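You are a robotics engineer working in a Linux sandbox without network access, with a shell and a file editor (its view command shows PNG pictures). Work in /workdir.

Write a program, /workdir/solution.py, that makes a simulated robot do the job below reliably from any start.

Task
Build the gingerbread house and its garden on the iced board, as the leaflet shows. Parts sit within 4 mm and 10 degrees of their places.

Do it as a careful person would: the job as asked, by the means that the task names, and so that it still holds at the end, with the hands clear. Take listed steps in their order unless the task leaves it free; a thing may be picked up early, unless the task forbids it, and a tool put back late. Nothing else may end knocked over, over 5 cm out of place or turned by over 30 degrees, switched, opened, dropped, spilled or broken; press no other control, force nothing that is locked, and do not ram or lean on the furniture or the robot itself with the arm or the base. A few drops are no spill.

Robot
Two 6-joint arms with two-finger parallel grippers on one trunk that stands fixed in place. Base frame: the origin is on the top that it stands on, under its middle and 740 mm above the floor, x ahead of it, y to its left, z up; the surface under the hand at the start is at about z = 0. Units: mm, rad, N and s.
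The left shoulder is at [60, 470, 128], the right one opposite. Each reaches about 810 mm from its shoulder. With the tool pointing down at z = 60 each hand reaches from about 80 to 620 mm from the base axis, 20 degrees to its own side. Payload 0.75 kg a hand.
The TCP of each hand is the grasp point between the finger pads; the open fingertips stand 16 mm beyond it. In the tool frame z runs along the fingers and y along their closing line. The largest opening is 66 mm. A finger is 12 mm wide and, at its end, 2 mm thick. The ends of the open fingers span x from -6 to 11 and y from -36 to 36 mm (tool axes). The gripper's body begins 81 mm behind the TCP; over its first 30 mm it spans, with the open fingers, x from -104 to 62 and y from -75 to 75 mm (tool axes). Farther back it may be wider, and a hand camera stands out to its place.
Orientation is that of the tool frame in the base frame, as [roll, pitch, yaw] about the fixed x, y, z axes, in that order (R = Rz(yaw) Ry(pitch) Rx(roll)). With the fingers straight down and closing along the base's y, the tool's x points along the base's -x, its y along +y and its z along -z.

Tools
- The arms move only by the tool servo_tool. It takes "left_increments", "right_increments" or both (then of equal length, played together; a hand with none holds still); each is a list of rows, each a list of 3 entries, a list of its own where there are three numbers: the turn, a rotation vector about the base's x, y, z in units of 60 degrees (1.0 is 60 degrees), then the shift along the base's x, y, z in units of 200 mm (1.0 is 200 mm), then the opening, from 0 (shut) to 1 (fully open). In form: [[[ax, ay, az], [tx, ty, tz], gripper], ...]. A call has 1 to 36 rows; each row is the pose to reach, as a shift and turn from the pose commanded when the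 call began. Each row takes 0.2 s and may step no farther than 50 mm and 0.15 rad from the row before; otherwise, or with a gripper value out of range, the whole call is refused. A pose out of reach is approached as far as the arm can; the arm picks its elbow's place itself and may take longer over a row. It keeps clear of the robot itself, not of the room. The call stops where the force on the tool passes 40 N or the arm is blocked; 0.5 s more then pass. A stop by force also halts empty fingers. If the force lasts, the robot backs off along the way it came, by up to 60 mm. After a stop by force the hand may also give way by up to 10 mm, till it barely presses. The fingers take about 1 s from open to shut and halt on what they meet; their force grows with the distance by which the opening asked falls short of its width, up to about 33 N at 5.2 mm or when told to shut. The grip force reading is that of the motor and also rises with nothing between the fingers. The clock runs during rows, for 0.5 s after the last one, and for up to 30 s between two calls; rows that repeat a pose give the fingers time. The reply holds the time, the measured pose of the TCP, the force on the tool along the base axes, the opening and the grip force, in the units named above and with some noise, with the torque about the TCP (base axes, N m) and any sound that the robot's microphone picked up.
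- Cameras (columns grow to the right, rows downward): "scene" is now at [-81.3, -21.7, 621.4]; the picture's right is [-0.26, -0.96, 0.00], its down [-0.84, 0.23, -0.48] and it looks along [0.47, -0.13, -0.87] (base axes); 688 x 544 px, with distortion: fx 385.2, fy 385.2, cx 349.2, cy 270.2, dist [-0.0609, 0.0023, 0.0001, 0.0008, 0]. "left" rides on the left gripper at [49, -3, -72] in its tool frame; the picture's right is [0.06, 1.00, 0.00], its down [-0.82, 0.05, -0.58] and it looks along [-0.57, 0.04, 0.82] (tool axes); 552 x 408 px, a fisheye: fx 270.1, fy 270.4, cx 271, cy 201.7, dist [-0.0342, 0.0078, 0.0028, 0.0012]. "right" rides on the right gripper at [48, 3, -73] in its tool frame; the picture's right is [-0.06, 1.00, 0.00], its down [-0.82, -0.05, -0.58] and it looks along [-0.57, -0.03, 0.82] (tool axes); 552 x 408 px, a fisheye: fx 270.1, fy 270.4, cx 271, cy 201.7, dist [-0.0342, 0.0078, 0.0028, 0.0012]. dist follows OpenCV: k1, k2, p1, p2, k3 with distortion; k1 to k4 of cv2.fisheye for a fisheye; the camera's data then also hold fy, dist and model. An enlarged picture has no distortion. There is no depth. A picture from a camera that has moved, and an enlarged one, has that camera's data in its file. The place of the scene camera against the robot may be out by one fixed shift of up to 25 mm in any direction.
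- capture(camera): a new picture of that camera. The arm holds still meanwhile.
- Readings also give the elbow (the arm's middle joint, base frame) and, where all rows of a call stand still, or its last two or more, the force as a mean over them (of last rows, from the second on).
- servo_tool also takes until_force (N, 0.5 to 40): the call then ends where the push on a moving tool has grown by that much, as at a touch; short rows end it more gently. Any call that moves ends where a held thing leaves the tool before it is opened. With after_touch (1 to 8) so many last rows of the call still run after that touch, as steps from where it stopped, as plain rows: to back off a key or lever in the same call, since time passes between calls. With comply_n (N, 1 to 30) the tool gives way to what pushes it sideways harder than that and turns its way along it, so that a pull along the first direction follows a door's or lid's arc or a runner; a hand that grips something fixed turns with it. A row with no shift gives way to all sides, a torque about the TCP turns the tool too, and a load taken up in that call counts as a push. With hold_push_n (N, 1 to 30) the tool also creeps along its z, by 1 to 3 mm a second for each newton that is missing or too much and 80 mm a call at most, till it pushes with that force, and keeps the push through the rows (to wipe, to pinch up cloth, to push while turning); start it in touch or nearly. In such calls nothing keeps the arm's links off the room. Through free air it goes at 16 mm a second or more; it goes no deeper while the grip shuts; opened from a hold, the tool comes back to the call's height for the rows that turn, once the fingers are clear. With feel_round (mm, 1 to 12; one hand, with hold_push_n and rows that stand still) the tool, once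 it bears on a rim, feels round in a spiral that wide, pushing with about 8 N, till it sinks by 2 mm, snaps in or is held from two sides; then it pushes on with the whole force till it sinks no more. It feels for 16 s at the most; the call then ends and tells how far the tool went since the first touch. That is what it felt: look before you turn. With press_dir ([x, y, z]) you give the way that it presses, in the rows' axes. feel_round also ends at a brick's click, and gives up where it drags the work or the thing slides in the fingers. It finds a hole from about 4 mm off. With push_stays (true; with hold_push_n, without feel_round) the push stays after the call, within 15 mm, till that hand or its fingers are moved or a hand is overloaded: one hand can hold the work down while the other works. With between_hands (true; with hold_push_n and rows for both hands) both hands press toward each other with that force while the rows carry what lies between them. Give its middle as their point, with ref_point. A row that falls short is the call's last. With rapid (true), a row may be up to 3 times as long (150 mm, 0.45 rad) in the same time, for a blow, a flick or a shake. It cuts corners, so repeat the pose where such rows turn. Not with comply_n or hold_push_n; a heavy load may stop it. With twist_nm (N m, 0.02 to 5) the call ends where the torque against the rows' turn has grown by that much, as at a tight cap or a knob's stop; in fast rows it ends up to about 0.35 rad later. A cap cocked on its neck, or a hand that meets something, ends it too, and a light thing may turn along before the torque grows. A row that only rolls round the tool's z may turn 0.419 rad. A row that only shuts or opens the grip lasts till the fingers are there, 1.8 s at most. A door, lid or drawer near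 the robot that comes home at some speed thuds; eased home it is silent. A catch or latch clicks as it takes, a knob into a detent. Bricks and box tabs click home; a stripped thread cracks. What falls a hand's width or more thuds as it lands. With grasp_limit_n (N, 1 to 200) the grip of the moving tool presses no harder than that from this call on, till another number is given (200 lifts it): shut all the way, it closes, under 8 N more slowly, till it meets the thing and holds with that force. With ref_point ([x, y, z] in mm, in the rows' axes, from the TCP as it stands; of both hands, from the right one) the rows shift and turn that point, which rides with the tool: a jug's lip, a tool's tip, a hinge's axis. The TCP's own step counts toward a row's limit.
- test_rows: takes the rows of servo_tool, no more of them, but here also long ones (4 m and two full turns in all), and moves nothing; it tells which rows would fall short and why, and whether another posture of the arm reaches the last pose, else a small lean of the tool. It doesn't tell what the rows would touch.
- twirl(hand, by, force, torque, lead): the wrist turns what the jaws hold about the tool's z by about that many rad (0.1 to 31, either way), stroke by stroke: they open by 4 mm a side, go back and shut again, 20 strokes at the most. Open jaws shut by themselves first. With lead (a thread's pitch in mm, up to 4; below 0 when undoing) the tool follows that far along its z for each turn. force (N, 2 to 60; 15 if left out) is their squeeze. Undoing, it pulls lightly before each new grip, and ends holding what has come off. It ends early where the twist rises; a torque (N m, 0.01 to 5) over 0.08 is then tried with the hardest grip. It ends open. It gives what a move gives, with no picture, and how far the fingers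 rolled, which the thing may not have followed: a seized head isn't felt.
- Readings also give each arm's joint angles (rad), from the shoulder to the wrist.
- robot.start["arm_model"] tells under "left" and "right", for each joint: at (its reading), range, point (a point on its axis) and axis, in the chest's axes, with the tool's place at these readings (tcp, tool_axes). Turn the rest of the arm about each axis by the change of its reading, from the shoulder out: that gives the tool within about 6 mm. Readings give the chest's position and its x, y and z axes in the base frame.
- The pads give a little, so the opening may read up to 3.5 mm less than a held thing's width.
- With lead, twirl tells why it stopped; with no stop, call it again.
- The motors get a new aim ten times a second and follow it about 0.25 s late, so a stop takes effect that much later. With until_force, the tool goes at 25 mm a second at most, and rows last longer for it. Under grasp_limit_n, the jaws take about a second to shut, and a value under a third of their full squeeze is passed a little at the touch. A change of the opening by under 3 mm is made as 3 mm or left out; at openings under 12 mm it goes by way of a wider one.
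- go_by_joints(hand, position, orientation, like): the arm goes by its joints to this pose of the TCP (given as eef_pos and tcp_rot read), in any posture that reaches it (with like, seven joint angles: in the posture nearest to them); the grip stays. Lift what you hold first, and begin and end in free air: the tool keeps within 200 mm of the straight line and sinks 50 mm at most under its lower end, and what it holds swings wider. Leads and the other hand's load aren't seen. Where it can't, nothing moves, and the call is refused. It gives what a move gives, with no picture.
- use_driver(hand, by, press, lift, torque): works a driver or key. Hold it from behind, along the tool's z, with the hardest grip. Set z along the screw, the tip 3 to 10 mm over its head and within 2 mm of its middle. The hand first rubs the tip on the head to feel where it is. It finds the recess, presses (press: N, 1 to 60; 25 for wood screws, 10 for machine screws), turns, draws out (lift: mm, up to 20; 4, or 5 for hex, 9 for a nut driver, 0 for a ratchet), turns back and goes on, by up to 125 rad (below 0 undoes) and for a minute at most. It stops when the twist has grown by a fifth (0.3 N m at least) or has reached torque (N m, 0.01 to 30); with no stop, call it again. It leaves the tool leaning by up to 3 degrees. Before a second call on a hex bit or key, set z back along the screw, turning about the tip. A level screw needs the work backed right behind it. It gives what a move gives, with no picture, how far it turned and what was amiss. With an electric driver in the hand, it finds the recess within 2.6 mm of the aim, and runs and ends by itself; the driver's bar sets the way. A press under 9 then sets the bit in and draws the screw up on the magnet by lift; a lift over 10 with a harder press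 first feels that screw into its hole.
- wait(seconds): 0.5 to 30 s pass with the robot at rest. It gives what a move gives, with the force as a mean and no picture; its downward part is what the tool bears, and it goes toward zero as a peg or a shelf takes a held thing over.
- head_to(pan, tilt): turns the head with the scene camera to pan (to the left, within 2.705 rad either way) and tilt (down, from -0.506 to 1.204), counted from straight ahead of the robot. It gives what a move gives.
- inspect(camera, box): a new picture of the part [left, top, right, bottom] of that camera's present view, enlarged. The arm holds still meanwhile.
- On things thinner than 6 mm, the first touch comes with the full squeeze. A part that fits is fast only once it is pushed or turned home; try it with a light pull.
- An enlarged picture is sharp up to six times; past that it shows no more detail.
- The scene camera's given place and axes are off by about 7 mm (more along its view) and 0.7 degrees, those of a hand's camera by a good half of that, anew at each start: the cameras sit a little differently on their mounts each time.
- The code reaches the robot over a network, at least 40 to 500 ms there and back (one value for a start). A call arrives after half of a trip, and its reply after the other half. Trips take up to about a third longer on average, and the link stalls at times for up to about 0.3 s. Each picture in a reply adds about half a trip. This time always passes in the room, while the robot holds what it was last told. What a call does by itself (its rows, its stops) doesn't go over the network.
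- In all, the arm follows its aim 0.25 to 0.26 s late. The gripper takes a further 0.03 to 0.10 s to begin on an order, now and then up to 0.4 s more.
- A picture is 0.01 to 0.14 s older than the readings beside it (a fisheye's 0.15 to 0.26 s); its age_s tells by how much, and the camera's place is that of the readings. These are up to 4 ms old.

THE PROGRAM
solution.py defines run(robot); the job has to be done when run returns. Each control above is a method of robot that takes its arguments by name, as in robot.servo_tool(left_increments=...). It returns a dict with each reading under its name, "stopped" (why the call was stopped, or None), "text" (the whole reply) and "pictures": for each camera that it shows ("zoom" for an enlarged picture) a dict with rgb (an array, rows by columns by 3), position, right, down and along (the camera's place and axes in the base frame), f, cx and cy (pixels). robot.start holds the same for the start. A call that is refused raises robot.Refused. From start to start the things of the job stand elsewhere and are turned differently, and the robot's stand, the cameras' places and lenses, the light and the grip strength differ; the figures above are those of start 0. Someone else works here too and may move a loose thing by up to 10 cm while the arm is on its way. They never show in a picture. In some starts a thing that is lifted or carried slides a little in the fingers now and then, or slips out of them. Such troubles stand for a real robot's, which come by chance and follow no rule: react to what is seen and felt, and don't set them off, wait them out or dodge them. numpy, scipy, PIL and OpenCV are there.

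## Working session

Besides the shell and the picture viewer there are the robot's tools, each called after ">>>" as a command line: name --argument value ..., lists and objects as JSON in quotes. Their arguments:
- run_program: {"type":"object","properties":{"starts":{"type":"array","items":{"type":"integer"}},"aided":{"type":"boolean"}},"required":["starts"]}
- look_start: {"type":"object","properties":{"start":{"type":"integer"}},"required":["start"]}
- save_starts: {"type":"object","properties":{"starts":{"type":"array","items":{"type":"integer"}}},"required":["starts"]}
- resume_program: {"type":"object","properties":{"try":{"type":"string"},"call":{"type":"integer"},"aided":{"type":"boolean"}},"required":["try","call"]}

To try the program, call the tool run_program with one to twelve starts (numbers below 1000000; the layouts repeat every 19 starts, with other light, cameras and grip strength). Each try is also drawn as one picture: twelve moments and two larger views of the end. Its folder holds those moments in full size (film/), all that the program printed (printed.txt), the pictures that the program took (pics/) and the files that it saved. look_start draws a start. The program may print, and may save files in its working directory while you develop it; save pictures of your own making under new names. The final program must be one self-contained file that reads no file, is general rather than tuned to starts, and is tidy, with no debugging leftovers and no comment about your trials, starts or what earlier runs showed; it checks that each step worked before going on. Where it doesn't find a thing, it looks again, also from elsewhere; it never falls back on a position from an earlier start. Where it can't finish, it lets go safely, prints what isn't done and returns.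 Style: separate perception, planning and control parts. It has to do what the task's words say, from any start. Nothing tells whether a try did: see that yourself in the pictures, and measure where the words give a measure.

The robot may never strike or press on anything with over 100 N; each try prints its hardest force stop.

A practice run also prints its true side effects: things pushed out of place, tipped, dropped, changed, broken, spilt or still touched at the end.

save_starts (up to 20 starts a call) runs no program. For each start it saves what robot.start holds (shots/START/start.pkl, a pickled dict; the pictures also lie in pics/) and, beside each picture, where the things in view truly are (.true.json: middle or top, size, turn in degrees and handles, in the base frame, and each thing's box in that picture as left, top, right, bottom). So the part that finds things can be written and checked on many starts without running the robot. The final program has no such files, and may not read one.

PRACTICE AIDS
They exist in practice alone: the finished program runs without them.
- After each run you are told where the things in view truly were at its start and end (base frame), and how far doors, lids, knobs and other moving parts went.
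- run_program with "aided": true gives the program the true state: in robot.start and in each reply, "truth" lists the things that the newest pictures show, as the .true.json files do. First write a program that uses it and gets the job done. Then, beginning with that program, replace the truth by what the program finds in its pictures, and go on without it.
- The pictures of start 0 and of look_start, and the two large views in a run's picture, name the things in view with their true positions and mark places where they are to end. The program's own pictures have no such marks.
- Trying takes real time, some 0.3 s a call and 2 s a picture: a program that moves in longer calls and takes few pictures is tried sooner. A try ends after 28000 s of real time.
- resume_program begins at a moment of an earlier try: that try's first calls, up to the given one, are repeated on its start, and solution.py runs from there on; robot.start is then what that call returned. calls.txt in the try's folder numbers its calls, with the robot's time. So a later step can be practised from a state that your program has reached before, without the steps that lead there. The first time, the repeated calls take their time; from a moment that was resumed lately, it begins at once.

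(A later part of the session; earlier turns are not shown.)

```bash
cd /workdir && cat src/00_head.py src/10_shapes.py src/20_kinematics.py
```

```text
"""Build the gingerbread house and its garden on the iced board.

The file has five parts: geometry and shapes, perception, planning, control, and the job itself.
Lengths are in mm and angles in rad. A pose is a 4 x 4 matrix, and a twist is a shift followed by a turn.
"""
import contextlib
import functools
import itertools
from collections import namedtuple

import cv2
import numpy as np
from scipy.linalg import block_diag
from scipy.spatial import ConvexHull
from scipy.spatial.transform import Rotation


# ======================================================================================================================
# Geometry
# ======================================================================================================================

DEG = np.pi / 180
UP = np.array([0.0, 0.0, 1.0])


def shift(x=0.0, y=0.0, z=0.0):
    pose = np.eye(4)
    pose[:3, 3] = x, y, z
    return pose


def turn(x=0.0, y=0.0, z=0.0):
    """The pose of a rotation vector."""
    pose = np.eye(4)
    pose[:3, :3] = cv2.Rodrigues(np.array([x, y, z], float))[0]
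    return pose


def from_twist(twist):
    return shift(*twist[:3]) @ turn(*twist[3:])


def to_twist(pose):
    return np.r_[pose[:3, 3], Rotation.from_matrix(pose[:3, :3]).as_rotvec()]


def inverse(pose):
    result = np.eye(4)
    result[:3, :3] = pose[:3, :3].T
    result[:3, 3] = -pose[:3, :3].T @ pose[:3, 3]
    return result


def between(start, end):
    """The twist, in the axes of start, that leads to end."""
    return to_twist(inverse(start) @ end)


def blend(start, end, share):
    return start @ from_twist(share * between(start, end))


def apply(pose, points):
    return np.asarray(points) @ pose[:3, :3].T + pose[:3, 3]


def unit(vectors):
    return vectors / np.maximum(np.linalg.norm(vectors, axis=-1, keepdims=True), 1e-9)


def yaw_of(pose):
    return np.arctan2(pose[1, 0], pose[0, 0])


def spread(shifts, turns):
    """The covariance of a twist from its standard deviations in mm and degrees."""
    return np.diag(np.r_[np.broadcast_to(shifts, 3), np.broadcast_to(turns, 3) * DEG] ** 2)


def carry_twist(pose):
    """The matrix that re-expresses a twist of a frame as one of the frame at the given pose in it."""
    back = pose[:3, :3].T
    return np.block([[back, -back @ np.cross(np.eye(3), pose[:3, 3])], [np.zeros((3, 3)), back]])


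class Shape:
    """A rigid thing as a union of coloured convex solids, each given by the points that span it."""

    def __init__(self, solids, trim=()):
        solids, self.bulk = [*solids, *trim], len(solids)
        self.points = np.concatenate([points for points, _ in solids])
        self.colours = np.array([colour for _, colour in solids])
        self.centres = np.array([points.mean(0) for points, _ in solids])
        self.radii = np.array([np.linalg.norm(points - points.mean(0), axis=1).max() for points, _ in solids])
        self.planes, edges, first = [], [], 0
        for index, (points, _) in enumerate(solids):
            hull = ConvexHull(points)
            self.planes.append(np.unique(hull.equations.round(4), axis=0))
            for face, corner in itertools.product(range(len(hull.simplices)), range(3)):
                other = hull.neighbors[face, corner]
                if other > face and hull.equations[face, :3] @ hull.equations[other, :3] < 0.9999:
                    a, b = np.delete(hull.simplices[face], corner)
                    cuts = int(np.linalg.norm(points[a] - points[b]) / 8) + 1
                    edges += [(index, first + a, first + b, k / cuts, (k + 1) / cuts,
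                               *hull.equations[face], *hull.equations[other]) for k in range(cuts)]
            first += len(points)
        edges = np.array(edges)
        self.edge_solid, self.edge_points = edges[:, 0].astype(int), edges[:, 1:3].astype(int)
        self.edge_span, self.edge_faces = edges[:, 3:5], edges[:, 5:].reshape(-1, 2, 4)
        self.low, self.high = self.points.min(0), self.points.max(0)
        self.centre, self.radius = (self.low + self.high) / 2, np.linalg.norm(self.high - self.low) / 2

    def along_edges(self, edges, shares):
        a, b = self.points[self.edge_points[edges, 0]], self.points[self.edge_points[edges, 1]]
        return a + (b - a) * shares[:, None]

    def cast(self, eye, rays, trim=True):
        """The distance along each unit ray to the first solid that it meets, and that solid's colour."""
        depths, colours = np.full(len(rays), np.inf), np.full(len(rays), -1)
        offsets = self.centres - eye
        near = (offsets ** 2).sum(1)[:, None] - np.maximum(offsets @ rays.T, 0) ** 2 < self.radii[:, None] ** 2
        for index in np.flatnonzero(near.any(1)[:None if trim else self.bulk]):
            chosen, planes = np.flatnonzero(near[index]), self.planes[index]
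            slopes = rays[chosen] @ planes[:, :3].T + 1e-12
            crossings = -(planes[:, :3] @ eye + planes[:, 3]) / slopes
            enter = np.where(slopes < 0, crossings, -np.inf).max(1)
            leave = np.where(slopes > 0, crossings, np.inf).min(1)
            hit = (enter < leave) & (enter > 0) & (enter < depths[chosen])
            depths[chosen[hit]], colours[chosen[hit]] = enter[hit], self.colours[index]
        return depths, colours

    def clearance(self, points):
        """How far each point lies outside the solids, the trim left out."""
        return np.min([(points @ planes[:, :3].T + planes[:, 3]).max(1) for planes in self.planes[:self.bulk]], axis=0)


# ======================================================================================================================
# Shapes of the things. Each stands on its origin, with x along its width, y to its back and z up.
# ======================================================================================================================

WHITE, BLUE, BROWN, WOOD, RED, YELLOW, GREEN, BLACK, CRIMSON, MARBLE = range(10)
THICKNESS = 6.8
SIDES = (-1, 1)


def box(xs, ys, zs, colour):
    return np.array(list(itertools.product(xs, ys, zs)), float), colour


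def rounded_box(xs, ys, zs, radius, colour):
    middle = np.mean([xs, ys, zs], axis=1)
    half = np.maximum(np.ptp([xs, ys, zs], axis=1) / 2 - radius, 0.01)
    corner = unit(np.array([[2, 0, 0], [0, 2, 0], [0, 0, 2], [1, 1, 0], [1, 0, 1], [0, 1, 1], [1, 1, 1]], float))
    signs = np.array(list(itertools.product(SIDES, repeat=3)))
    return (middle + signs[:, None] * (half + radius * corner)).reshape(-1, 3), colour


def turned(profile, colour):
    """A solid of revolution from (radius, z) pairs."""
    angles = np.arange(20) * np.pi / 10
    return np.array([(r * np.cos(a), r * np.sin(a), z) for r, z in profile for a in angles]), colour


def slab(outline, colour, ys):
    return np.array([(x, y, z) for x, z in outline for y in ys], float), colour


def mirror(outline):
    return [(-x, z) for x, z in outline]


def biscuit(middles=(), pairs=()):
    """An upright biscuit from the right halves of convex outlines on its middle line and from paired outlines."""
    outlines = [half + mirror(half) for half in middles] + list(pairs) + [mirror(outline) for outline in pairs]
    return [slab(outline, BROWN, np.multiply(SIDES, THICKNESS / 2)) for outline in outlines]


def stroke(start, end, width):
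    start, end = np.array(start, float), np.array(end, float)
    across = unit(end - start)[::-1] * (-width / 2, width / 2)
    return [start + across, end + across, end - across, start - across]


def icing(outlines, colour=WHITE):
    """Icing on both faces of an upright biscuit, mirrored where it lies beside the middle line."""
    outlines = [*outlines, *(mirror(outline) for outline in outlines if min(x for x, _ in outline) > -3)]
    return [slab(outline, colour, side * (THICKNESS / 2 + np.array([0, 0.55])))
            for outline in outlines for side in SIDES]


def square(x, z, size):
    return [(x + i * size / 2, z + j * size / 2) for i, j in itertools.product(SIDES, SIDES)]


def ring(x, y, z, radius, tube):
    angles, section = np.arange(17) * np.pi / 8, np.arange(8) * np.pi / 4
    radii = radius + tube * np.cos(section)
    loops = [np.c_[x + radii * np.cos(a), y + radii * np.sin(a), z + tube * np.sin(section)] for a in angles]
    return [(np.r_[a, b], WHITE) for a, b in zip(loops, loops[1:])]


def board_layout():
    """The middles of the seats on the board."""
    return dict(top=13.3, house=50.0, wall=43.5, gable=43.5, tree=(101.0, 50.0), man=(-88.0, -42.0),
                fence=(88.0, -94.0), snowman=(88.0, -42.0), path=(26.0, -26.0, 33.0))


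def board_solids():
    seats = board_layout()
    top, house, wall, gable = (seats[name] for name in ("top", "house", "wall", "gable"))
    width, beside = 6.3, 7.2

    def bead(x, y, length, lengthwise):
        half = np.array([length, width])[::1 if lengthwise else -1] / 2
        return rounded_box((x - half[0], x + half[0]), (y - half[1], y + half[1]), (top - 0.7, top + 8.7), 2.5, WHITE)

    def socket(x, y, length):
        return [solid for side in SIDES for solid in (bead(x, y + side * beside, length, True),
                                                      bead(x + side * (length / 2 + 2.9), y, 16.4, False))]

    beads = socket(*seats["man"], 38.5)
    rings = ring(*seats["snowman"], top + 2.2, 16.2, 2.5)
    for side in SIDES:
        beads += socket(side * seats["tree"][0], seats["tree"][1], 26.5)
        beads += socket(side * seats["fence"][0], seats["fence"][1], 60.4)
        for end in SIDES:
            beads += [bead(side * 33.6, house + end * (gable + beside), 37.0, True),
                      bead(side * 25.6, house + end * (gable - beside), 21.0, True),
                      bead(side * 54.2, house + end * gable, 11.8, False),
                      bead(side * wall + end * beside, house, 59.9, False)]
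        x, y, pitch = seats["path"]
        for row in range(3):
            rings += ring(side * x, y - row * pitch, top + 2.2, 12.7, 2.6)
    glaze = box(np.multiply(SIDES, 129.0), np.multiply(SIDES, 112.0), (top - 1, top), BLUE)
    return [rounded_box((-132, 132), (-115, 115), (0.7, top - 0.8), 1.4, CRIMSON), glaze, *beads], rings


def gable_solids(door):
    apex, foot, shoulder, eave, notch = (0, 103.8), (49.9, 0), (49.9, 34.4), (67.7, 43.8), (64.5, 49.4)
    hook = [eave, (73.8, 51.0), (69.3, 54.3), notch]
    lines = [stroke((0, 96.8), (57.6, 48.2), 1.5)]
    if not door:
        return (biscuit([[foot, shoulder], [shoulder, eave, notch, apex]], [hook]),
                icing(lines + [square(20.1, 32.1, 19.8)]))
    half, spring = 13.1, 38.6
    arch = [(np.cos(a), np.sin(a)) for a in np.arange(4) * np.pi / 6]
    inner = [(half * c, spring + half * s) for c, s in arch]
    piping = [((half + 3.4) * c, spring + (half + 2.3) * s) for c, s in arch]
    slope = [(x, apex[1] + (notch[1] - apex[1]) * x / notch[0]) for x, _ in inner]
    pairs = [hook, [(half, 0), foot, shoulder, inner[0]], [inner[0], shoulder, eave, notch, slope[0]]]
    pairs += [inner[k:k + 2] + slope[k:k + 2] for k in range(3)]
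    lines += [stroke(a, b, 1.8) for a, b in zip([(piping[0][0], 10.9)] + piping, piping)]
    return biscuit(pairs=pairs), icing(lines + [square(0, 72.5, 17.6)])


def wall_solids():
    half = 38.3
    return biscuit([[(half, 0), (half, 59.6)]]), icing([square(17.0, 30.3, 19.6)])


def tree_solids():
    trunk, low, middle, high = 12.0, 14.3, 34.3, 54.4
    tiers = [[(trunk, 0), (trunk, low)], [(24.6, low), (10.7, middle)], [(19.7, middle), (8.8, high)],
             [(13.7, high), (0, 79.6)]]
    garlands = [((0, 18.1), (18.0, 21.1)), ((0, 26.2), (10.9, 29.1)), ((0, 38.2), (13.9, 41.1)),
                ((0, 46.2), (7.9, 49.1)), ((0, 58.2), (8.9, 61.1))]
    return biscuit(tiers), icing([stroke(a, b, 1.3) for a, b in garlands], GREEN)


def man_solids():
    waist, chest, arm, reach, head = (11.0, 27.5), 47.7, 41.0, 19.0, 57.0
    quarter = [(np.cos(a), np.sin(a)) for a in np.arange(-3, 4) * np.pi / 6]
    middles = [[(0, 17.0), waist, (waist[0], chest)], [(reach + 5.5 * c, arm + 5.2 * s) for c, s in quarter],
               [(11.5 * c, head + 11.6 * s) for c, s in quarter]]
    leg = [(3.1, 0), (17.9, 0), waist, (0, 18.3)]
    return biscuit(middles, [leg]), icing([stroke((19.1, arm - 3.9), (19.0, arm + 4.0), 1.9)])


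def fence_solids():
    half, rail, shoulder, top, pitch, width = 28.9, 18.9, 31.6, 36.9, 16.0, 4.9
    xs = (pitch / 2, pitch * 3 / 2)
    pickets = [[(x - width, rail), (x + width, rail), (x + width, shoulder), (x, top), (x - width, shoulder)]
               for x in xs]
    lines = [stroke((x, 11.9), (x, 31.9), 1.9) for x in xs] + [stroke((0, 16.0), (27.0, 16.0), 1.6)]
    return biscuit([[(half, 0), (half, rail)]], pickets), icing(lines)


def roof_solids():
    thick = 5.4
    knob = turned([(8.9, thick), (9.0, 15.6), (8.6, 17.1), (5.0, 20.0)], RED)
    lattice, pitch, across, along = [], 22.0, 31.0, 55.1
    for side, row in itertools.product(SIDES, range(-3, 4)):
        xs = max(-across, -along - row * pitch), min(across, along - row * pitch)
        line = stroke(*[(side * x, x + row * pitch) for x in xs], 1.7)
        lattice.append((np.array([(x, y, thick + z) for x, y in line for z in (0, 0.8)]), WHITE))
    return [box(np.multiply(SIDES, 40.9), np.multiply(SIDES, 58.9), (0, thick), BROWN), knob], lattice


def chimney_solids():
    half, deep, notch, top = 15.7, 10.9, 11.3, 34.5
    leg = [(half, 0), (half, top), (0, top), (0, notch)]
    cap = rounded_box(np.multiply(SIDES, 16.8), np.multiply(SIDES, 11.9), (top, 40.0), 2, WHITE)
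    return [slab(leg, BROWN, (-deep, deep)), slab(mirror(leg), BROWN, (-deep, deep)), cap], []


def snowman_solids():
    neck, brim = 21.0, 36.0
    return [turned([(10.0, 0), (12.5, 3.1), (12.5, 15.4), (9.0, neck)], WHITE),
            turned([(10.2, neck), (10.4, 24.1)], RED), turned([(9.1, neck), (10.5, brim)], WHITE),
            turned([(10.4, brim), (10.5, 38.4)], BLACK), turned([(6.2, brim), (6.5, 47.2)], BLACK)], []


def gumdrop_solids(colour):
    return [turned([(8.9, 0), (8.6, 9.4), (7.9, 11.7), (6.5, 14.9), (3.0, 16.6)], colour)], []


def rack_layout():
    """The height of a rack's grooves, and their spacing."""
    return 9.2, 42.0


def rack_solids(grooves):
    floor, pitch = rack_layout()
    xs = np.multiply(SIDES, 54.7 if grooves == 4 else 33.8)
    ys = (np.arange(grooves) - (grooves - 1) / 2) * pitch
    base = box(xs, (ys[0] - 13.7, ys[-1] + 13.3), (0, floor), WOOD)
    return [base] + [box(xs, (y + side * 4.9, y + side * 12.1), (floor, 19.0), WOOD) for y in ys for side in SIDES], []


def finger_solids(side):
    """A finger in the tool's axes, with its pad on the plane y = 0."""
    sections = [(16, -1.8, 8.1, 0, 1.7), (-45, -24.1, 20.1, 6.1, 28.6)]
    return [(np.array([(x, side * y, z) for z, *sizes in sections for x in sizes[:2] for y in sizes[2:]]), BLACK)], []


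def hand_boxes():
    """The gripper behind its fingers, in the tool's axes: rail, wrist, and the two cameras."""
    return [((-30, 30), (-75, 75), (-105, -81)), ((-36, 36), (-38, 38), (-235, -105)),
            ((-104, -30), (-22, 22), (-135, -81)), ((30, 62), (-20, 20), (-100, -66))]


def hand_solids():
    knuckles = (-30, 30), (-42, 42), (-81, -45)
    return [box(*sizes, BLACK) for sizes in [knuckles, *hand_boxes()]], []


def column_solids(radius, height):
    return [turned([(radius, 0), (radius, height)], BLACK)], []


SHAPES = {name: Shape(*solids) for name, solids in {
    "board": board_solids(), "house rack": rack_solids(4), "garden rack": rack_solids(5),
    "window gable": gable_solids(False), "door gable": gable_solids(True), "wall": wall_solids(),
    "tree": tree_solids(), "man": man_solids(), "fence": fence_solids(), "roof": roof_solids(),
    "chimney": chimney_solids(), "snowman": snowman_solids(), "red gumdrop": gumdrop_solids(RED),
    "yellow gumdrop": gumdrop_solids(YELLOW), "green gumdrop": gumdrop_solids(GREEN),
    "finger -1": finger_solids(-1), "finger 1": finger_solids(1), "hand": hand_solids(),
    "pedestal": column_solids(115, 175), "mast": column_solids(45, 600)}.items()}


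# ======================================================================================================================
# The arm's kinematics. Joints: waist, shoulder, elbow, forearm roll, wrist pitch, wrist roll.
# ======================================================================================================================

UPPER_ARM, FOREARM, TOOL = np.array([59.55, 0.0, 300.0]), 300.0, 199.85
JOINT_LOW = np.array([-1.33, -1.7, 0.50, -2.9, 0.25, -2.95])
JOINT_HIGH = np.array([1.13, 1.15, 3.0, 2.9, 2.1, 2.95])
TOOL_DOWN = turn(y=np.pi)


def about(axis, angles):
    """Rotation matrices about y (axis 1) or z (axis 2)."""
    i, j = (axis + 1) % 3, (axis + 2) % 3
    matrices = np.zeros((*np.shape(angles), 3, 3))
    matrices[..., axis, axis] = 1
    matrices[..., i, i] = matrices[..., j, j] = np.cos(angles)
    matrices[..., j, i] = np.sin(angles)
    matrices[..., i, j] = -np.sin(angles)
    return matrices


class Linkage:
    """The nominal arm. Its methods take one set of joint angles or one pose, or an array of them."""

    def __init__(self, shoulder):
        self.shoulder, self.low, self.high = np.array(shoulder, float), JOINT_LOW.copy(), JOINT_HIGH.copy()
        if self.shoulder[1] < 0:
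            self.low[0], self.high[0] = -JOINT_HIGH[0], -JOINT_LOW[0]

    def room(self, joints):
        """How far the joint that is nearest to a limit is from it; below zero the pose is out of reach."""
        return np.minimum(joints - self.low, self.high - joints).min(-1)

    def links(self, joints):
        """The joints' axes, the elbow, the wrist and the tool's pose."""
        waist = about(2, joints[..., 0])
        upper = waist @ about(1, joints[..., 1])
        fore = upper @ about(1, joints[..., 2])
        rolled = fore @ about(2, joints[..., 3])
        tool = np.zeros((*joints.shape[:-1], 4, 4))
        tool[..., :3, :3] = rolled @ about(1, joints[..., 4]) @ about(2, joints[..., 5])
        elbow = self.shoulder + upper @ UPPER_ARM
        wrist = elbow + FOREARM * fore[..., 2]
        tool[..., :3, 3], tool[..., 3, 3] = wrist + TOOL * tool[..., :3, 2], 1
        axes = np.stack([waist[..., 2], upper[..., 1], fore[..., 1], fore[..., 2], rolled[..., 1], tool[..., :3, 2]], -2)
        return axes, elbow, wrist, tool

    def tool(self, joints):
        return self.links(joints)[3]

    def jacobian(self, joints):
        """The tool's twist, in its own axes, for each joint's turn."""
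        axes, elbow, wrist, tool = self.links(joints)
        levers = tool[:3, 3] - np.array([self.shoulder, self.shoulder, elbow, wrist, wrist, wrist])
        return np.c_[np.cross(axes, levers) @ tool[:3, :3], axes @ tool[:3, :3]].T

    def loads(self, joints):
        """The weight that each joint bears, as a share of the most that it can come to."""
        axes, elbow, wrist, tool = self.links(joints)
        hand = 0.85 * (70 * tool[..., :3, 2] - 8 * tool[..., :3, 0])
        fore = hand + 1.275 * (wrist - elbow)
        whole = fore + 2.23 * (elbow - self.shoulder)
        moments = np.stack([whole, whole, fore, hand, hand, hand], -2)
        return (moments[..., 0] * axes[..., 1] - moments[..., 1] * axes[..., 0]) / [1, 1100, 440, 60, 60, 60]

    def joints(self, tool):
        """The joint angles for a tool pose, with the elbow up and the wrist pitched forward."""
        reach = tool[..., :3, 3] - TOOL * tool[..., :3, 2] - self.shoulder
        upper, lean = np.linalg.norm(UPPER_ARM), np.arctan2(UPPER_ARM[0], UPPER_ARM[2])
        bend = np.arccos(np.clip(((reach ** 2).sum(-1) - upper ** 2 - FOREARM ** 2) / (2 * upper * FOREARM), -1, 1))
        waist = np.arctan2(reach[..., 1], reach[..., 0])
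        shoulder = (np.arctan2(np.hypot(reach[..., 0], reach[..., 1]), reach[..., 2]) - lean
                    - np.arctan2(FOREARM * np.sin(bend), upper + FOREARM * np.cos(bend)))
        rest = about(1, -shoulder - bend - lean) @ about(2, -waist) @ tool[..., :3, :3]
        return np.stack([waist, shoulder, bend + lean, np.arctan2(rest[..., 1, 2], rest[..., 0, 2]),
                         np.arccos(np.clip(rest[..., 2, 2], -1, 1)), np.arctan2(rest[..., 2, 1], -rest[..., 2, 0])], -1)

    def raised(self, joints, heights):
        """The joint angles with the tool higher by each height, drawn in or tilted where the joints' limits ask it."""
        tool, farthest = self.tool(joints), 590.0
        reach = tool[:3, 3] - TOOL * tool[:3, 2] - self.shoulder
        outward = np.hypot(*reach[:2])
        possible = np.sqrt(np.maximum(max(farthest, np.linalg.norm(reach)) ** 2 - (reach[2] + heights) ** 2, 0))
        steps = np.c_[np.outer(np.minimum(possible / outward - 1, 0), reach[:2]), heights]
        raised = self.joints(np.array([shift(*step) for step in steps]) @ tool)
        raised[:, 5] = np.unwrap(raised[:, 5])
        return np.clip(raised, np.minimum(self.low + 0.02, joints), np.maximum(self.high - 0.02, joints))


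class ArmModel:
    """Where the tool truly is at given readings: the nominal arm, with errors that are learnt from pictures.

    The errors are the joints' offsets, their sag under load, and a twist of the arm's foot about the shoulder.
    """

    DOUBTS = np.r_[[2.5 * DEG] * 6, [0.4 * DEG] * 5, 1.2 * DEG, 30, 30, 2, 0.6 * DEG, 0.6 * DEG, 3 * DEG]
    SIGHTING_NOISE = spread(0.3, 0.12)

    def __init__(self, shoulder):
        self.linkage, self.sightings = Linkage(shoulder), []
        self.errors, self.covariance = np.zeros(18), np.diag(self.DOUBTS ** 2)

    @property
    def foot(self):
        return shift(*self.linkage.shoulder) @ from_twist(self.errors[12:]) @ shift(*-self.linkage.shoulder)

    def bend(self, joints):
        return self.errors[:6] + self.errors[6:12] * self.linkage.loads(joints)

    def tool(self, joints):
        return self.foot @ self.linkage.tool(joints + self.bend(joints))

    def joints(self, tool):
        bent = self.linkage.joints(inverse(self.foot) @ tool)
        return bent - self.bend(bent)

    def slopes(self, joints):
        jacobian = self.linkage.jacobian(joints + self.bend(joints))
        reach = shift(*-self.linkage.shoulder) @ self.linkage.tool(joints)
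        return np.c_[jacobian, jacobian * self.linkage.loads(joints), carry_twist(reach)]

    def doubt(self, joints):
        slopes = self.slopes(joints)
        return slopes @ self.covariance @ slopes.T + self.SIGHTING_NOISE

    def learn(self, joints, tool, doubt):
        """Take in that the tool was seen at this pose."""
        self.sightings.append((joints, tool, np.linalg.inv(doubt + self.SIGHTING_NOISE)))
        for _ in range(4):
            weight = np.diag(self.DOUBTS ** -2)
            pull = -weight @ self.errors
            for joints, tool, sureness in self.sightings:
                slopes, error = self.slopes(joints), between(self.tool(joints), tool)
                weight = weight + slopes.T @ sureness @ slopes
                pull = pull + slopes.T @ sureness @ error
            self.covariance = np.linalg.inv(weight)
            self.errors = self.errors + self.covariance @ pull
```

```bash
cd /workdir && cat src/30_vision.py src/35_search.py
```

```text
# ======================================================================================================================
# Perception: fitting the shapes to the edges in pictures
# ======================================================================================================================

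# The look of each colour: log(red / green), log(blue / green) and darkness. Glossy sweets pale towards their rims.
LOOKS = np.array([[0, 0, 0], [-0.16, 0.10, 0], [0.50, -0.56, 0], [0.20, -0.33, 0], [1.12, 0.09, 0],
                  [0.17, -1.44, 0], [-0.78, -0.55, 0], [0, 0.03, 0.6], [0.75, 0.13, 0], [0, 0, 0]], np.float32)
LOOK_SLACK = np.array([0.2, 0.13, 0.27, 0.2, 0.45, 0.5, 0.42, 0.25, 0.42, 0.2], np.float32)
PALEST = np.array([1, 1, 1, 1, 0.35, 0.3, 0.4, 1, 1, 1], np.float32)


class Frame:
    """A pose relative to a parent frame, with the covariance of its error and the shape that rides on it."""

    def __init__(self, pose, doubt=None, shape=None, parent=None):
        self.pose, self.doubt, self.shape, self.parent = pose, doubt, shape, parent

    @property
    def world(self):
        return self.pose if self.parent is None else self.parent.world @ self.pose

    def rides_on(self, frame):
        return self is frame or (self.parent is not None and self.parent.rides_on(frame))

    def move(self, motion):
        """Apply a motion that is given in the world's axes."""
        self.pose = self.pose @ inverse(self.world) @ motion @ self.world

    def attach(self, parent):
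        self.pose, self.parent = self.world if parent is None else inverse(parent.world) @ self.world, parent


def chroma(rgb):
    logs = np.log(rgb.astype(np.float32) + 6)
    return logs[..., ::2] - logs[..., 1:2]


def colour_cast(rgb):
    """The chroma of the pale, nearly grey things that fill most of a wide picture."""
    tints = chroma(rgb)
    return np.median(tints[(rgb.max(2) > 90) & (np.abs(tints).max(2) < 0.3)], axis=0)


class View:
    """An undistorted picture and the frame of the camera that took it. The camera doesn't see its own mount."""

    def __init__(self, picture, camera, cast, mount=None):
        self.camera, self.mount = camera, mount
        self.f, self.middle = picture["f"], np.array([picture["cx"], picture["cy"]])
        self.rgb = picture["rgb"].astype(np.float32)
        self.size = np.array(self.rgb.shape[1::-1])
        smooth = cv2.GaussianBlur(self.rgb, (0, 0), 0.7)
        tints, value = chroma(smooth) - cast, smooth.max(2)
        pale = np.clip(1.8 - np.linalg.norm(tints, axis=2) / 0.25, 0, 1)
        dark = np.clip((0.52 - value / max(np.percentile(value, 92), 130)) / 0.2, 0, 1) * pale
        self.looks = np.dstack([tints, dark * LOOKS[BLACK, 2], np.log(value + 6)]).astype(np.float32)

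    def project(self, points):
        """The pixels and depths of points of the world."""
        local = apply(inverse(self.camera.world), points)
        return self.middle + self.f * local[..., :2] / np.maximum(local[..., 2:], 1), local[..., 2]

    def rays(self, pixels):
        flat = (np.asarray(pixels, float) - self.middle) / self.f
        return unit(np.concatenate([flat, np.ones_like(flat[..., :1])], -1)) @ self.camera.world[:3, :3].T

    def on_level(self, pixels, height):
        eye, rays = self.camera.world[:3, 3], self.rays(pixels)
        return eye + rays * (height - eye[2]) / np.minimum(rays[..., 2:], -1e-3)

    def holds(self, pixels, margin=4):
        return ((pixels > margin) & (pixels < self.size - 1 - margin)).all(-1)

    def is_dark(self, pixels):
        columns, rows = np.clip(pixels.round(), 0, self.size - 1).astype(int).T
        return self.looks[rows, columns, 2] > 0.4 * LOOKS[BLACK, 2]

    def likeness(self, colour):
        return likeness(self.looks, colour)


def saturation(looks, colours):
    """The share of the colours' full looks that comes nearest to the looks, as far as the colours can pale."""
    full = LOOKS[colours]
    return np.clip((looks[..., :3] * full).sum(-1) / ((full ** 2).sum(-1) + 1e-6), PALEST[colours], 1)[..., None]


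def likeness(looks, colours):
    share = saturation(looks, colours)
    misses = (looks[..., :3] - share * LOOKS[colours]) / (0.2 + 0.8 * share)
    return np.exp(-((misses ** 2).sum(-1) / LOOK_SLACK[colours] ** 2) ** 2 / 2)


def pick_up(image, pixels):
    """The image's values at pixels given as rows by columns by 2."""
    return cv2.remap(image, pixels.astype(np.float32), None, cv2.INTER_LINEAR, borderMode=cv2.BORDER_REPLICATE)


Outline = namedtuple("Outline", "view body edges shares points normals inside outside")


def first_hits(view, pixels, bodies):
    """The depth and colour of what the model shows at these pixels."""
    eye, rays = view.camera.world[:3, 3], view.rays(pixels)
    depths, colours = np.full(len(rays), np.inf), np.full(len(rays), MARBLE)
    for body in bodies:
        back = inverse(body.world)
        own_eye, own_rays = apply(back, eye), rays @ back[:3, :3].T
        offset = body.shape.centre - own_eye
        near = np.flatnonzero(offset @ offset - np.maximum(own_rays @ offset, 0) ** 2 < body.shape.radius ** 2)
        if len(near) and body is not view.mount:
            depth, colour = body.shape.cast(own_eye, own_rays[near])
            closer = depth < depths[near]
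            depths[near[closer]], colours[near[closer]] = depth[closer], colour[closer]
    return depths, colours


def silhouette(view, body, spacing):
    """Evenly spaced points on the silhouettes of a body's solids, with their outward normals in the picture."""
    shape, pose, camera = body.shape, body.world, view.camera.world
    eye = apply(inverse(pose), camera[:3, 3])
    facing = shape.edge_faces @ np.r_[eye, 1]
    edges = np.flatnonzero(facing[:, 0] * facing[:, 1] < 0)
    ends = np.stack([shape.along_edges(edges, shape.edge_span[edges, k]) for k in (0, 1)], 1)
    pixels, depths = view.project(apply(pose, ends))
    lengths = np.linalg.norm(pixels[:, 0] - pixels[:, 1], axis=1) * ((depths > 15).all(1) & view.holds(pixels).any(1))
    totals = np.cumsum(lengths)
    marks = np.arange(spacing / 2, lengths.sum(), spacing)
    chosen = np.minimum(np.searchsorted(totals, marks), len(edges) - 1)
    edges, ends, part = edges[chosen], ends[chosen], (totals[chosen] - marks) / lengths[chosen]
    shares = shape.edge_span[edges, 0] * part + shape.edge_span[edges, 1] * (1 - part)
    planes = np.cross(ends[:, 0] - eye, ends[:, 1] - eye)
    planes *= np.sign(((eye - shape.centres[shape.edge_solid[edges]]) * planes).sum(1))[:, None]
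    normals = unit(planes @ (camera[:3, :3].T @ pose[:3, :3])[:2].T)
    return Outline(view, body, edges, shares, shape.along_edges(edges, shares), normals,
                   shape.colours[shape.edge_solid[edges]], np.full(len(edges), MARBLE))


def narrow(outline, chosen):
    return Outline(outline.view, outline.body, *(values[chosen] for values in outline[2:]))


def outlines(view, targets, bodies, most=260):
    """For each target, the points of its outline that should show as a change of colour in the view."""
    found = []
    for body in targets:
        outline = silhouette(view, body, 4.0)
        if len(outline.edges) > 4 * most:
            outline = silhouette(view, body, len(outline.edges) / most)
        points = apply(body.world, outline.points)
        pixels = view.project(points)[0]
        ranges = np.linalg.norm(points - view.camera.world[:3, 3], axis=1)
        probes = pixels + np.array([-1.0, 1.0, 2.5, -2.5])[:, None, None] * outline.normals
        depths, colours = (values.reshape(4, -1) for values in first_hits(view, probes.reshape(-1, 2), bodies))
        covered = view.is_dark(pixels - 4 * outline.normals) & view.is_dark(pixels + 4 * outline.normals)
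        slack = 2 + 12 * ranges / view.f
        shows = (view.holds(pixels) & (colours[0] == outline.inside) & (colours[1] != outline.inside)
                 & (colours[1] == colours[2]) & (colours[0] == colours[3]) & (depths[1] > ranges - slack)
                 & (colours[1] != BLACK) & ~covered)
        found.append(narrow(outline._replace(outside=colours[1]), shows))
    return found


def edge_scores(outline, inner, outer):
    """How well the looks on the two sides of candidate places match the outline's colours, from 0 to 1."""
    inside, outside = outline.inside[:, None], outline.outside[:, None]
    contrast = saturation(inner, inside) * LOOKS[inside] - LOOKS[outside]
    change = inner - outer
    step = np.where(contrast.any(-1), (change[..., :3] * contrast).sum(-1) / ((contrast ** 2).sum(-1) + 1e-9),
                    change[..., 3] / 0.3).clip(0, 1.2)
    return step * likeness(inner, inside) * np.maximum(likeness(outer, outside), 0.6)


def find_edges(outline, reach):
    """Search along each normal. Gives the pixels of the edges and how sure each is."""
    view, count = outline.view, len(outline.edges)
    pixels = view.project(apply(outline.body.world, outline.points))[0]
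    steps, lines = np.arange(-reach, reach + 1), np.arange(-reach - 5, reach + 6)[:, None] * outline.normals[:, None]
    looks = pick_up(view.looks, pixels[:, None] + lines)
    near, far = (looks[:, 3:-7], looks[:, 7:-3]), (looks[:, :-10], looks[:, 10:])
    sharpness = np.linalg.norm(near[0] - near[1], axis=2) / (np.linalg.norm(far[0] - far[1], axis=2) + 0.01)
    scores = np.maximum(edge_scores(outline, *near), 0.8 * edge_scores(outline, *far) * sharpness.clip(0, 1))
    best = (scores * (1 - 0.35 * (steps / reach) ** 2)).argmax(1)
    sureness, offsets = scores[np.arange(count), best], steps[best].astype(float)
    faint = np.isin(outline.inside, (WHITE, BLUE)) & np.isin(outline.outside, (WHITE, BLUE))
    for _ in range(2):
        across = offsets[:, None] + np.linspace(-2, 2, 9)
        rgb = pick_up(view.rgb, pixels[:, None] + across[..., None] * outline.normals[:, None])
        rgb[faint] *= 100 / (rgb[faint].mean(-1, keepdims=True) + 1)
        change = rgb[:, :1] - rgb[:, -1:]
        share = np.clip(((rgb - rgb[:, -1:]) * change).sum(-1) / ((change ** 2).sum(-1) + 1), 0, 1)
        offsets += (share.sum(1) - 0.5) / 2 - 2
    found = pixels + offsets[:, None] * outline.normals
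    return found, np.where((sureness > 0.25) & view.holds(found), np.minimum(sureness / 0.6, 1), 0)


def magnification(outline):
    """The pixels per mm at an outline's points."""
    return outline.view.f / outline.view.project(apply(outline.body.world, outline.points))[1]


def misfit(outline, found, free):
    """The distances in pixels from the outline to the found edges, and their slopes by the free frames' twists."""
    view = outline.view
    points = apply(outline.body.world, outline.points)
    pixels, depths = view.project(points)
    pull = np.c_[view.f * outline.normals, -((pixels - view.middle) * outline.normals).sum(1)] / depths[:, None]
    pull = pull @ view.camera.world[:3, :3].T
    slopes = np.zeros((len(points), 6 * len(free)))
    for index, frame in enumerate(free):
        sign = outline.body.rides_on(frame) - view.camera.rides_on(frame)
        if sign:
            pose = frame.world
            slopes[:, 6 * index:6 * index + 6] = sign * np.c_[pull @ pose[:3, :3],
                                                              np.cross(points - pose[:3, 3], pull) @ pose[:3, :3]]
    return ((found - pixels) * outline.normals).sum(1), slopes


class Fit:
    """Moves the free frames so that the targets' outlines meet the edges in the views.

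    sights pairs each view with its targets, and bodies lists all that can hide them or lie behind them.
    The frames' poses and doubts at the outset are the prior. Each outline may seem a little swollen or shrunk.
    """

    EDGE_NOISE = 1.5

    def __init__(self, free, sights, bodies):
        self.free, self.sights, self.bodies = free, sights, bodies
        self.priors = [(frame.pose, frame.doubt) for frame in free]
        self.weight, self.matches, self.swellings = None, [], {}

    def outlines(self):
        found = [outline for view, targets in self.sights for outline in outlines(view, targets, self.bodies)]
        return [outline for outline in found if len(outline.edges)]

    def departure(self):
        return np.concatenate([between(pose, frame.pose) for frame, (pose, _) in zip(self.free, self.priors)])

    def step(self, scale):
        self.weight = np.linalg.inv(block_diag(*(frame.doubt for frame in self.free)))
        pull, means = -self.weight @ self.departure(), {}
        for outline, found, sureness in self.matches:
            errors, slopes = misfit(outline, found, self.free)
            weights = sureness / (1 + ((errors - self.swellings.get(outline[:2], 0)) / scale) ** 2) ** 2
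            weights /= max(self.EDGE_NOISE, scale) ** 2
            shares = weights / (weights.sum() + max(0.8, 0.3 * magnification(outline).mean()) ** -2)
            means[outline[:2]] = shares @ errors, shares @ slopes
            weighted = (slopes - shares @ slopes) * weights[:, None]
            self.weight += weighted.T @ slopes
            pull += weighted.T @ errors
        twists = np.linalg.solve(self.weight, pull)
        self.swellings = {key: error - slopes @ twists for key, (error, slopes) in means.items()}
        for frame, twist in zip(self.free, twists.reshape(-1, 6)):
            frame.pose = frame.pose @ from_twist(twist)

    def scan(self, pivot, spans):
        """Move the first free frame to the best match on a grid of twists of the pivot, within three given spans."""
        frame, axes = self.free[0], np.flatnonzero(spans)
        shares = np.stack(np.meshgrid(*(np.linspace(-1, 1, count) for count in (19, 19, 11)), indexing="ij"), -1)
        twists = shares @ (np.eye(6) * spans * np.repeat([1, DEG], 3))[axes]
        turns = Rotation.from_rotvec(twists[..., 3:].reshape(-1, 3)).as_matrix().reshape(*shares.shape, 3)
        totals = np.zeros(shares.shape[:3])
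        for outline in self.outlines():
            stride = len(outline.edges) // 130 + 1
            outline, view = narrow(outline, slice(None, None, stride)), outline.view
            points = apply(inverse(pivot) @ outline.body.world, outline.points) @ turns.swapaxes(-1, -2)
            pixels = view.project(apply(pivot, points + twists[..., None, :3]))[0]
            gap = max(np.abs((np.diff(pixels, axis=axis) * outline.normals).sum(-1)).mean() for axis in range(3))
            pixels, across = pixels.reshape(totals.size, -1, 2).swapaxes(0, 1), max(gap, 2) * outline.normals[:, None]
            scores = edge_scores(outline, pick_up(view.looks, pixels - across), pick_up(view.looks, pixels + across))
            totals += stride * scores.sum(0).reshape(totals.shape)
        best = twists.reshape(-1, 6)[(totals * (1 - 0.05 * (shares ** 2).sum(-1))).argmax()]
        motion = pivot @ from_twist(best) @ inverse(pivot)
        frame.move(inverse(motion) if self.sights[0][0].camera.rides_on(frame) else motion)
        carry = carry_twist(inverse(pivot) @ frame.world)
        frame.doubt = frame.doubt + carry @ spread(spans[:3], spans[3:]) @ carry.T / 4
< truncated lines 280-434 >
..."How much brighter each pixel is than the bare top would be there, as a logarithm."""
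    grid, light = pixel_grid(*(np.arange(size) for size in view.size)), view.looks[..., 3]
    across, down = np.moveaxis(grid / view.size - 0.5, -1, 0)
    terms = np.stack([np.ones_like(down), across, down, across ** 2, across * down, down ** 2], -1)
    pale = view.likeness(MARBLE) > 0.9
    top = pale & in_work_area(view.on_level(grid, 0), 60)
    top = top if top.mean() > 0.1 else pale | (pale.mean() < 0.1)
    level = np.median(light[top])
    for slack in (0.4, 0.25, 0.15):
        sure = top & (np.abs(light - level) < slack)
        known = terms[sure][::7]
        level = terms @ np.linalg.solve(known.T @ known + np.diag([1e-3] + [5] * 5), known.T @ light[sure][::7])
    return (light - level).astype(np.float32)


def agreement(view, thing, bodies):
    """How well the view's colours agree, from 0 to 1, where a thing should show; None if too little of it would."""
    pixels = view.project(thing.points)[0]
    pixels = pixel_grid(*np.linspace(pixels.min(0), pixels.max(0), 24).T).reshape(-1, 2)
    depths, colours = first_hits(view, pixels, [thing])
    coloured = (colours != MARBLE) & (colours != WHITE)
    shows = coloured & view.holds(pixels) & (depths <= first_hits(view, pixels, bodies)[0])
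    if shows.sum() <= 0.3 * coloured.sum():
        return None
    seen, drawn = pick_up(view.looks, pixels[shows, None])[:, 0, :3], LOOKS[colours[shows]]
    return 2 * (seen * drawn).sum() / (seen ** 2 + drawn ** 2).sum()


Match = namedtuple("Match", "score place pose")


def best_first(matches):
    return sorted(matches, key=lambda match: -match.score)


class Novelty:
    """What a view shows beyond the known things, as looks in which the bare top is zero and white is below it."""

    LOOKS = LOOKS.copy()
    LOOKS[[WHITE, BLUE], 2] = -0.3, -0.17

    def __init__(self, view, bodies):
        self.view, self.bodies, known = view, bodies, known_colours(view, bodies)
        near_known, light = widen(known != MARBLE, 3), lightness(view)
        self.looks = view.looks[..., :3].copy()
        self.looks[..., 2] -= np.clip(1.3 * light - 0.08, 0, 0.3) * view.likeness(WHITE) * ~near_known
        busy = cv2.morphologyEx(light, cv2.MORPH_GRADIENT, np.ones((5, 5))) > 0.3
        odd = ~widen(~busy, 1) | (np.linalg.norm(self.looks, axis=2) > 0.17)
        self.cluttered = ~widen(~widen(~widen(~(odd & ~near_known), 1), 4), 3)
        for colour in np.unique(known[known != MARBLE]):
            near, look = widen(known == colour, 3), self.LOOKS[colour]
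            share = np.clip(self.looks[near] @ look / (look @ look), 0, 1.45)
            misses = np.linalg.norm(self.looks[near] - share[:, None] * look, axis=1)
            self.looks[near] *= (misses > 0.1 + 0.15 * share * np.linalg.norm(look))[:, None]

    def seeds(self, thing, fallen):
        """Places in the work area, not hemmed in by clutter, where the thing's colours gather at about its size.

        The likeliest come first. A fallen thing that shows against a known one is taken to lie on something low.
        """
        shape = thing.shape
        blobs = np.max([np.maximum(1 - np.linalg.norm(self.looks - look, axis=2) / np.linalg.norm(look), 0)
                        for look in self.LOOKS[np.unique(shape.colours[:shape.bulk])]], axis=0)
        middle = self.view.on_level(self.view.size / 2, 0)
        size = min(0.45 * shape.radius * self.view.f / self.view.project(middle)[1], 50)
        peaks = cv2.GaussianBlur(blobs, (0, 0), 0.7 * size) - 0.7 * cv2.GaussianBlur(blobs, (0, 0), 2 * size)
        rows, columns = np.nonzero((peaks == cv2.dilate(peaks, np.ones((2 * int(size) + 3,) * 2))) & (peaks > 0.02))
        pixels = np.c_[columns, rows]
        floors = 14.0 * fallen * np.isfinite(first_hits(self.view, pixels, self.bodies)[0])
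        places = np.c_[self.view.on_level(pixels, floors[:, None] + (8 if fallen else shape.centre[2]))[:, :2], floors]
        likelihoods = peaks[rows, columns] / [1 + fallen * thing.remoteness(place) ** 2 for place in places]
        angles = np.arange(16) * np.pi / 8
        ring = (shape.radius + 22) * np.c_[np.cos(angles), np.sin(angles), 0 * angles]
        return [place for place in places[np.argsort(-likelihoods)] if in_work_area(place, 30)
                and (shape.radius > 75 or self.is_cluttered(place * (1, 1, 0) + ring).mean() < 0.6)]

    def match(self, group, place, poses):
        """Of the given poses of the group's first thing, shifted to near a place, the best one."""
        view, thing, half, reach = self.view, group[0], 24, 11
        thing.pose, eye = shift(*place) @ poses[0], view.camera.world[:3, 3]
        points = np.concatenate([body.points for body in group])
        centre = np.r_[place[:2], (place[2] + points[:, 2].max()) / 2]
        middle, depth = view.project(centre)
        cell = 1.2 * np.linalg.norm(points - centre, axis=1).max() * view.f / depth / half
        grid = middle + cell * pixel_grid(*[np.arange(-half - reach, half + reach + 1)] * 2)
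        blur = np.hypot(1.2 / cell, 0.8)
        depths = first_hits(view, grid.reshape(-1, 2), self.bodies)[0].reshape(grid.shape[:2])
        low = eye[2] + depths * view.rays(grid)[..., 2] < place[2] + 10
        shows = ((depths > np.linalg.norm(centre - eye)) | low) & view.holds(grid, 0)
        patch = cv2.GaussianBlur(pick_up(self.looks, grid) * shows[..., None], (0, 0), 0.8)
        shows = shows.astype(np.float32).clip(0.3, 1)
        power, pixels = (patch ** 2).sum(2), grid[reach:-reach, reach:-reach].reshape(-1, 2)
        best = Match(0, place, poses[0])
        for pose in poses:
            thing.pose = shift(*place) @ pose
            colours = first_hits(view, pixels, group)[1].reshape(2 * half + 1, -1)
            drawn = cv2.GaussianBlur(self.LOOKS[colours], (0, 0), blur)
            window = widen(colours != MARBLE, 3 + int(blur)).astype(np.float32)
            shared, seen, sought = (cv2.matchTemplate(image, template, cv2.TM_CCORR) for image, template in
                                    ((patch, drawn), (power, window), (shows, (drawn ** 2).sum(2))))
            scores = 2 * shared / (seen + sought + 1e-3)
            if scores.max() > best.score:
                offset = cell * (np.array(np.unravel_index(scores.argmax(), scores.shape)[::-1]) - reach)
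                best = Match(scores.max(), place + view.on_level(middle + offset, centre[2]) - centre, pose)
        return best

    def candidates(self, group, fallen):
        """Likely places of the group's first thing, the best first."""
        thing, radius, places = group[0], group[0].shape.radius, []
        poses = [resting_poses(thing.name, attitude, (30 if fallen else 20) * DEG)
                 for attitude in attitudes(thing.name, fallen)]
        seeds = self.seeds(thing, fallen)[:4 if fallen else max(600 // len(poses[0]), 20) if radius < 40 else 8]
        matches = [self.match(group, place, some) for place in seeds for some in poses]
        for match in sorted(matches, key=lambda match: 0.15 * fallen * thing.remoteness(match.place) - match.score):
            if match.score > 0.5 and all(np.linalg.norm(match.place - other) > radius / 2 for other in places):
                places.append(match.place)
        return places

    def close_matches(self, group, place, fallen):
        """The few best poses of the group's first thing near a place, each turned in ever finer steps to suit."""
        name, matches = group[0].name, []
        ways = list(itertools.product(*[(0, *SIDES) if fallen else [0]] * 2, (0, *SIDES)))
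        for match in best_first(self.match(group, place, resting_poses(name, attitude, (24 if fallen else 15) * DEG))
                                for attitude in attitudes(name, fallen))[:6]:
            for step in (12, 8, 5, 3)[not fallen:]:
                poses = [grounded(name, turn(*np.multiply(way, step * DEG)) @ match.pose) for way in ways]
                match = self.match(group, match.place, poses)
            matches.append(match)
        return best_first(matches)[:4]

    def is_cluttered(self, points):
        columns, rows = np.clip(self.view.project(points)[0].round(), 0, self.view.size - 1).astype(int).T
        return self.cluttered[rows, columns]

    def clutter(self, places):
        """For places on the top, the greatest height that something unknown standing there could have."""
        heights, rising = np.zeros(len(places), np.float32), np.arange(len(places))
        for height in np.arange(0, 400, 5):
            rising = rising[self.is_cluttered(np.c_[places[rising], np.full(len(rising), height)])]
            heights[rising] = height + 5
        return heights


def verdict(fit, things, view=None):
    """True if the fit found the things' outlines, False if it didn't, and None if too little of them should show."""
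    met, sought = np.sum([fit.support(thing, view) for thing in things], axis=0)
    return None if sought < 20 else bool(met > 0.42 * sought)


class Scene:
    """The things of the job and where they are. The world's axes are the robot's, as the scene camera gives them."""

    def __init__(self):
        self.board = Thing("board", lost=True)
        self.things, self.grippers = [self.board], []
        floor, pitch = rack_layout()
        for name, load in RACK_LOADS.items():
            rack = Thing(name, lost=True)
            self.things += [rack] + [Thing(part, shift(0, (index - (len(load) - 1) / 2) * pitch, floor), rack, True)
                                     for index, part in enumerate(load)]
        self.things += [Thing(name, lost=True) for name in LOOSE_PARTS]

    @property
    def known(self):
        return [thing for thing in self.things if not thing.lost]

    @property
    def bodies(self):
        return self.known + self.grippers

    def group(self, thing):
        """The thing and all that stands on it."""
        return [thing] + [other for other in self.things if other is not thing and other.rides_on(thing)]

    def members(self, thing):
        return [member for member in self.group(thing) if not member.lost]

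    def suspect(self, place, radius):
        """Have the biscuits on the board near a place looked at closely in the next review."""
        for thing in self.members(self.board):
            if thing.name in BISCUITS and np.linalg.norm(thing.centre - place) < thing.shape.radius + radius:
                thing.showing = np.inf

    def lose(self, thing):
        thing.attach(None)
        thing.haunts.insert(0, thing.centre * (1, 1, 0))
        for member in self.group(thing):
            member.lost, member.showing = True, None

    def confirm(self, eye, thing):
        """Look closely at a known thing and correct its pose. It is lost if it should show there and doesn't."""
        targets, slotted = self.members(thing), thing.name in BISCUITS and thing.parent is not None
        view = eye.view(surroundings(np.concatenate([target.points for target in targets]), 15 + 15 * slotted))
        thing.doubt_rest(0.7 if thing.parent is self.board else 2.5)
        fit = Fit([thing], [(view, targets)], self.bodies)
        if slotted:
            fit.seek(thing.world @ shift(z=2) @ turn(z=np.pi / 2), (3, 9, 0, 0, 7, 0), (0, -19, 19))
        else:
            fit.seek(shift(*thing.centre), (9, 9, 0, 0, 0, 10))
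        seen = verdict(fit, targets)
        LOG("confirm", thing.name, seen, fit.departure() / np.repeat([1, DEG], 3), fit=fit)
        if not seen:
            fit.undo()
        if seen is False and (thing.parent is not self.board or (agreement(view, thing, self.bodies) or 1) < 0.7):
            self.lose(thing)

    def examine(self, eye, thing, place, fallen):
        """Look closely at a place. If the lost thing is there, it is found."""
        group, bodies = self.group(thing), self.bodies
        thing.pose, reach = shift(*place), thing.shape.radius + 20
        top = max(member.points[:, 2].max() for member in group)
        view = eye.view(box(*(middle + np.multiply(SIDES, reach) for middle in place[:2]), (0, top), WHITE)[0])
        novelty, loose, fits = Novelty(view, bodies), fallen or not eye.settled, []
        LOG("shot", self, thing, place, view, fallen)
        matches = novelty.close_matches(group, place, fallen)
        for (score, place, pose), quarter in itertools.product(matches, range(4 if thing is self.board else 1)):
            thing.pose = shift(*place) @ pose @ turn(z=quarter * np.pi / 2)
            thing.doubt_place((8, 8, 15 if loose else 0.2), 8 if loose else (0.1, 0.1, 8))
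            fit = Fit([thing], [(view, group)], bodies + group).scan(shift(*thing.centre), (12, 12, 0, 0, 0, 6))
            fit.refine((24, 16) * fallen + (12, 8, 5, 3))
            met, sought = np.sum([fit.support(member) for member in group], axis=0)
            fits.append((met / max(sought, 1), score, thing.pose, verdict(fit, group), fit))
        share, score, thing.pose, seen, fit = max(fits, key=lambda entry: entry[0] + entry[1])
        LOG("examine", thing.name, place.round(), round(score, 2), round(share, 2), fit=fit)
        if seen and share > 0.6 and score + share > 1.5:
            for member in group:
                member.lost = False
        return not thing.lost

    def search(self, eye, things, fallen=False, view=None):
        """Look for those of the things that are lost in a camera's whole view. No biscuit stands by itself."""
        view = view or eye.view()
        for name in dict.fromkeys(thing.name for thing in things):
            lost = [thing for thing in things if thing.name == name and thing.lost]
            if lost and (fallen or name not in BISCUITS):
                for place in Novelty(view, self.bodies).candidates(self.group(lost[0]), fallen)[:len(lost) + 3 - fallen]:
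                    if lost and self.examine(eye, lost[0], place, fallen):
                        lost.pop(0)

    def review(self, eye, view):
        """Check that the known things are still where they were, and search for those that are lost."""
        for thing in self.known:
            held = thing.parent is not None and thing.parent not in self.things
            share = None if thing.lost or held else agreement(view, thing, self.bodies)
            if share is not None and share < (0.65 if thing.showing is None else thing.showing - 0.05):
                LOG("agreement", thing.name, share, thing.showing)
                self.confirm(eye, thing)
            thing.showing = share
        self.search(eye, [thing for thing in self.things if thing.parent is None], view=view)

    def level(self, eye):
        """Correct the scene camera's pose so that the board, as that camera found it, lies flat on the top."""
        flat = shift(*self.board.pose[:2, 3]) @ turn(z=yaw_of(self.board.pose))
        eye.frame.pose, self.board.pose = flat @ inverse(self.board.pose) @ eye.frame.pose, flat
        eye.settled = True
```

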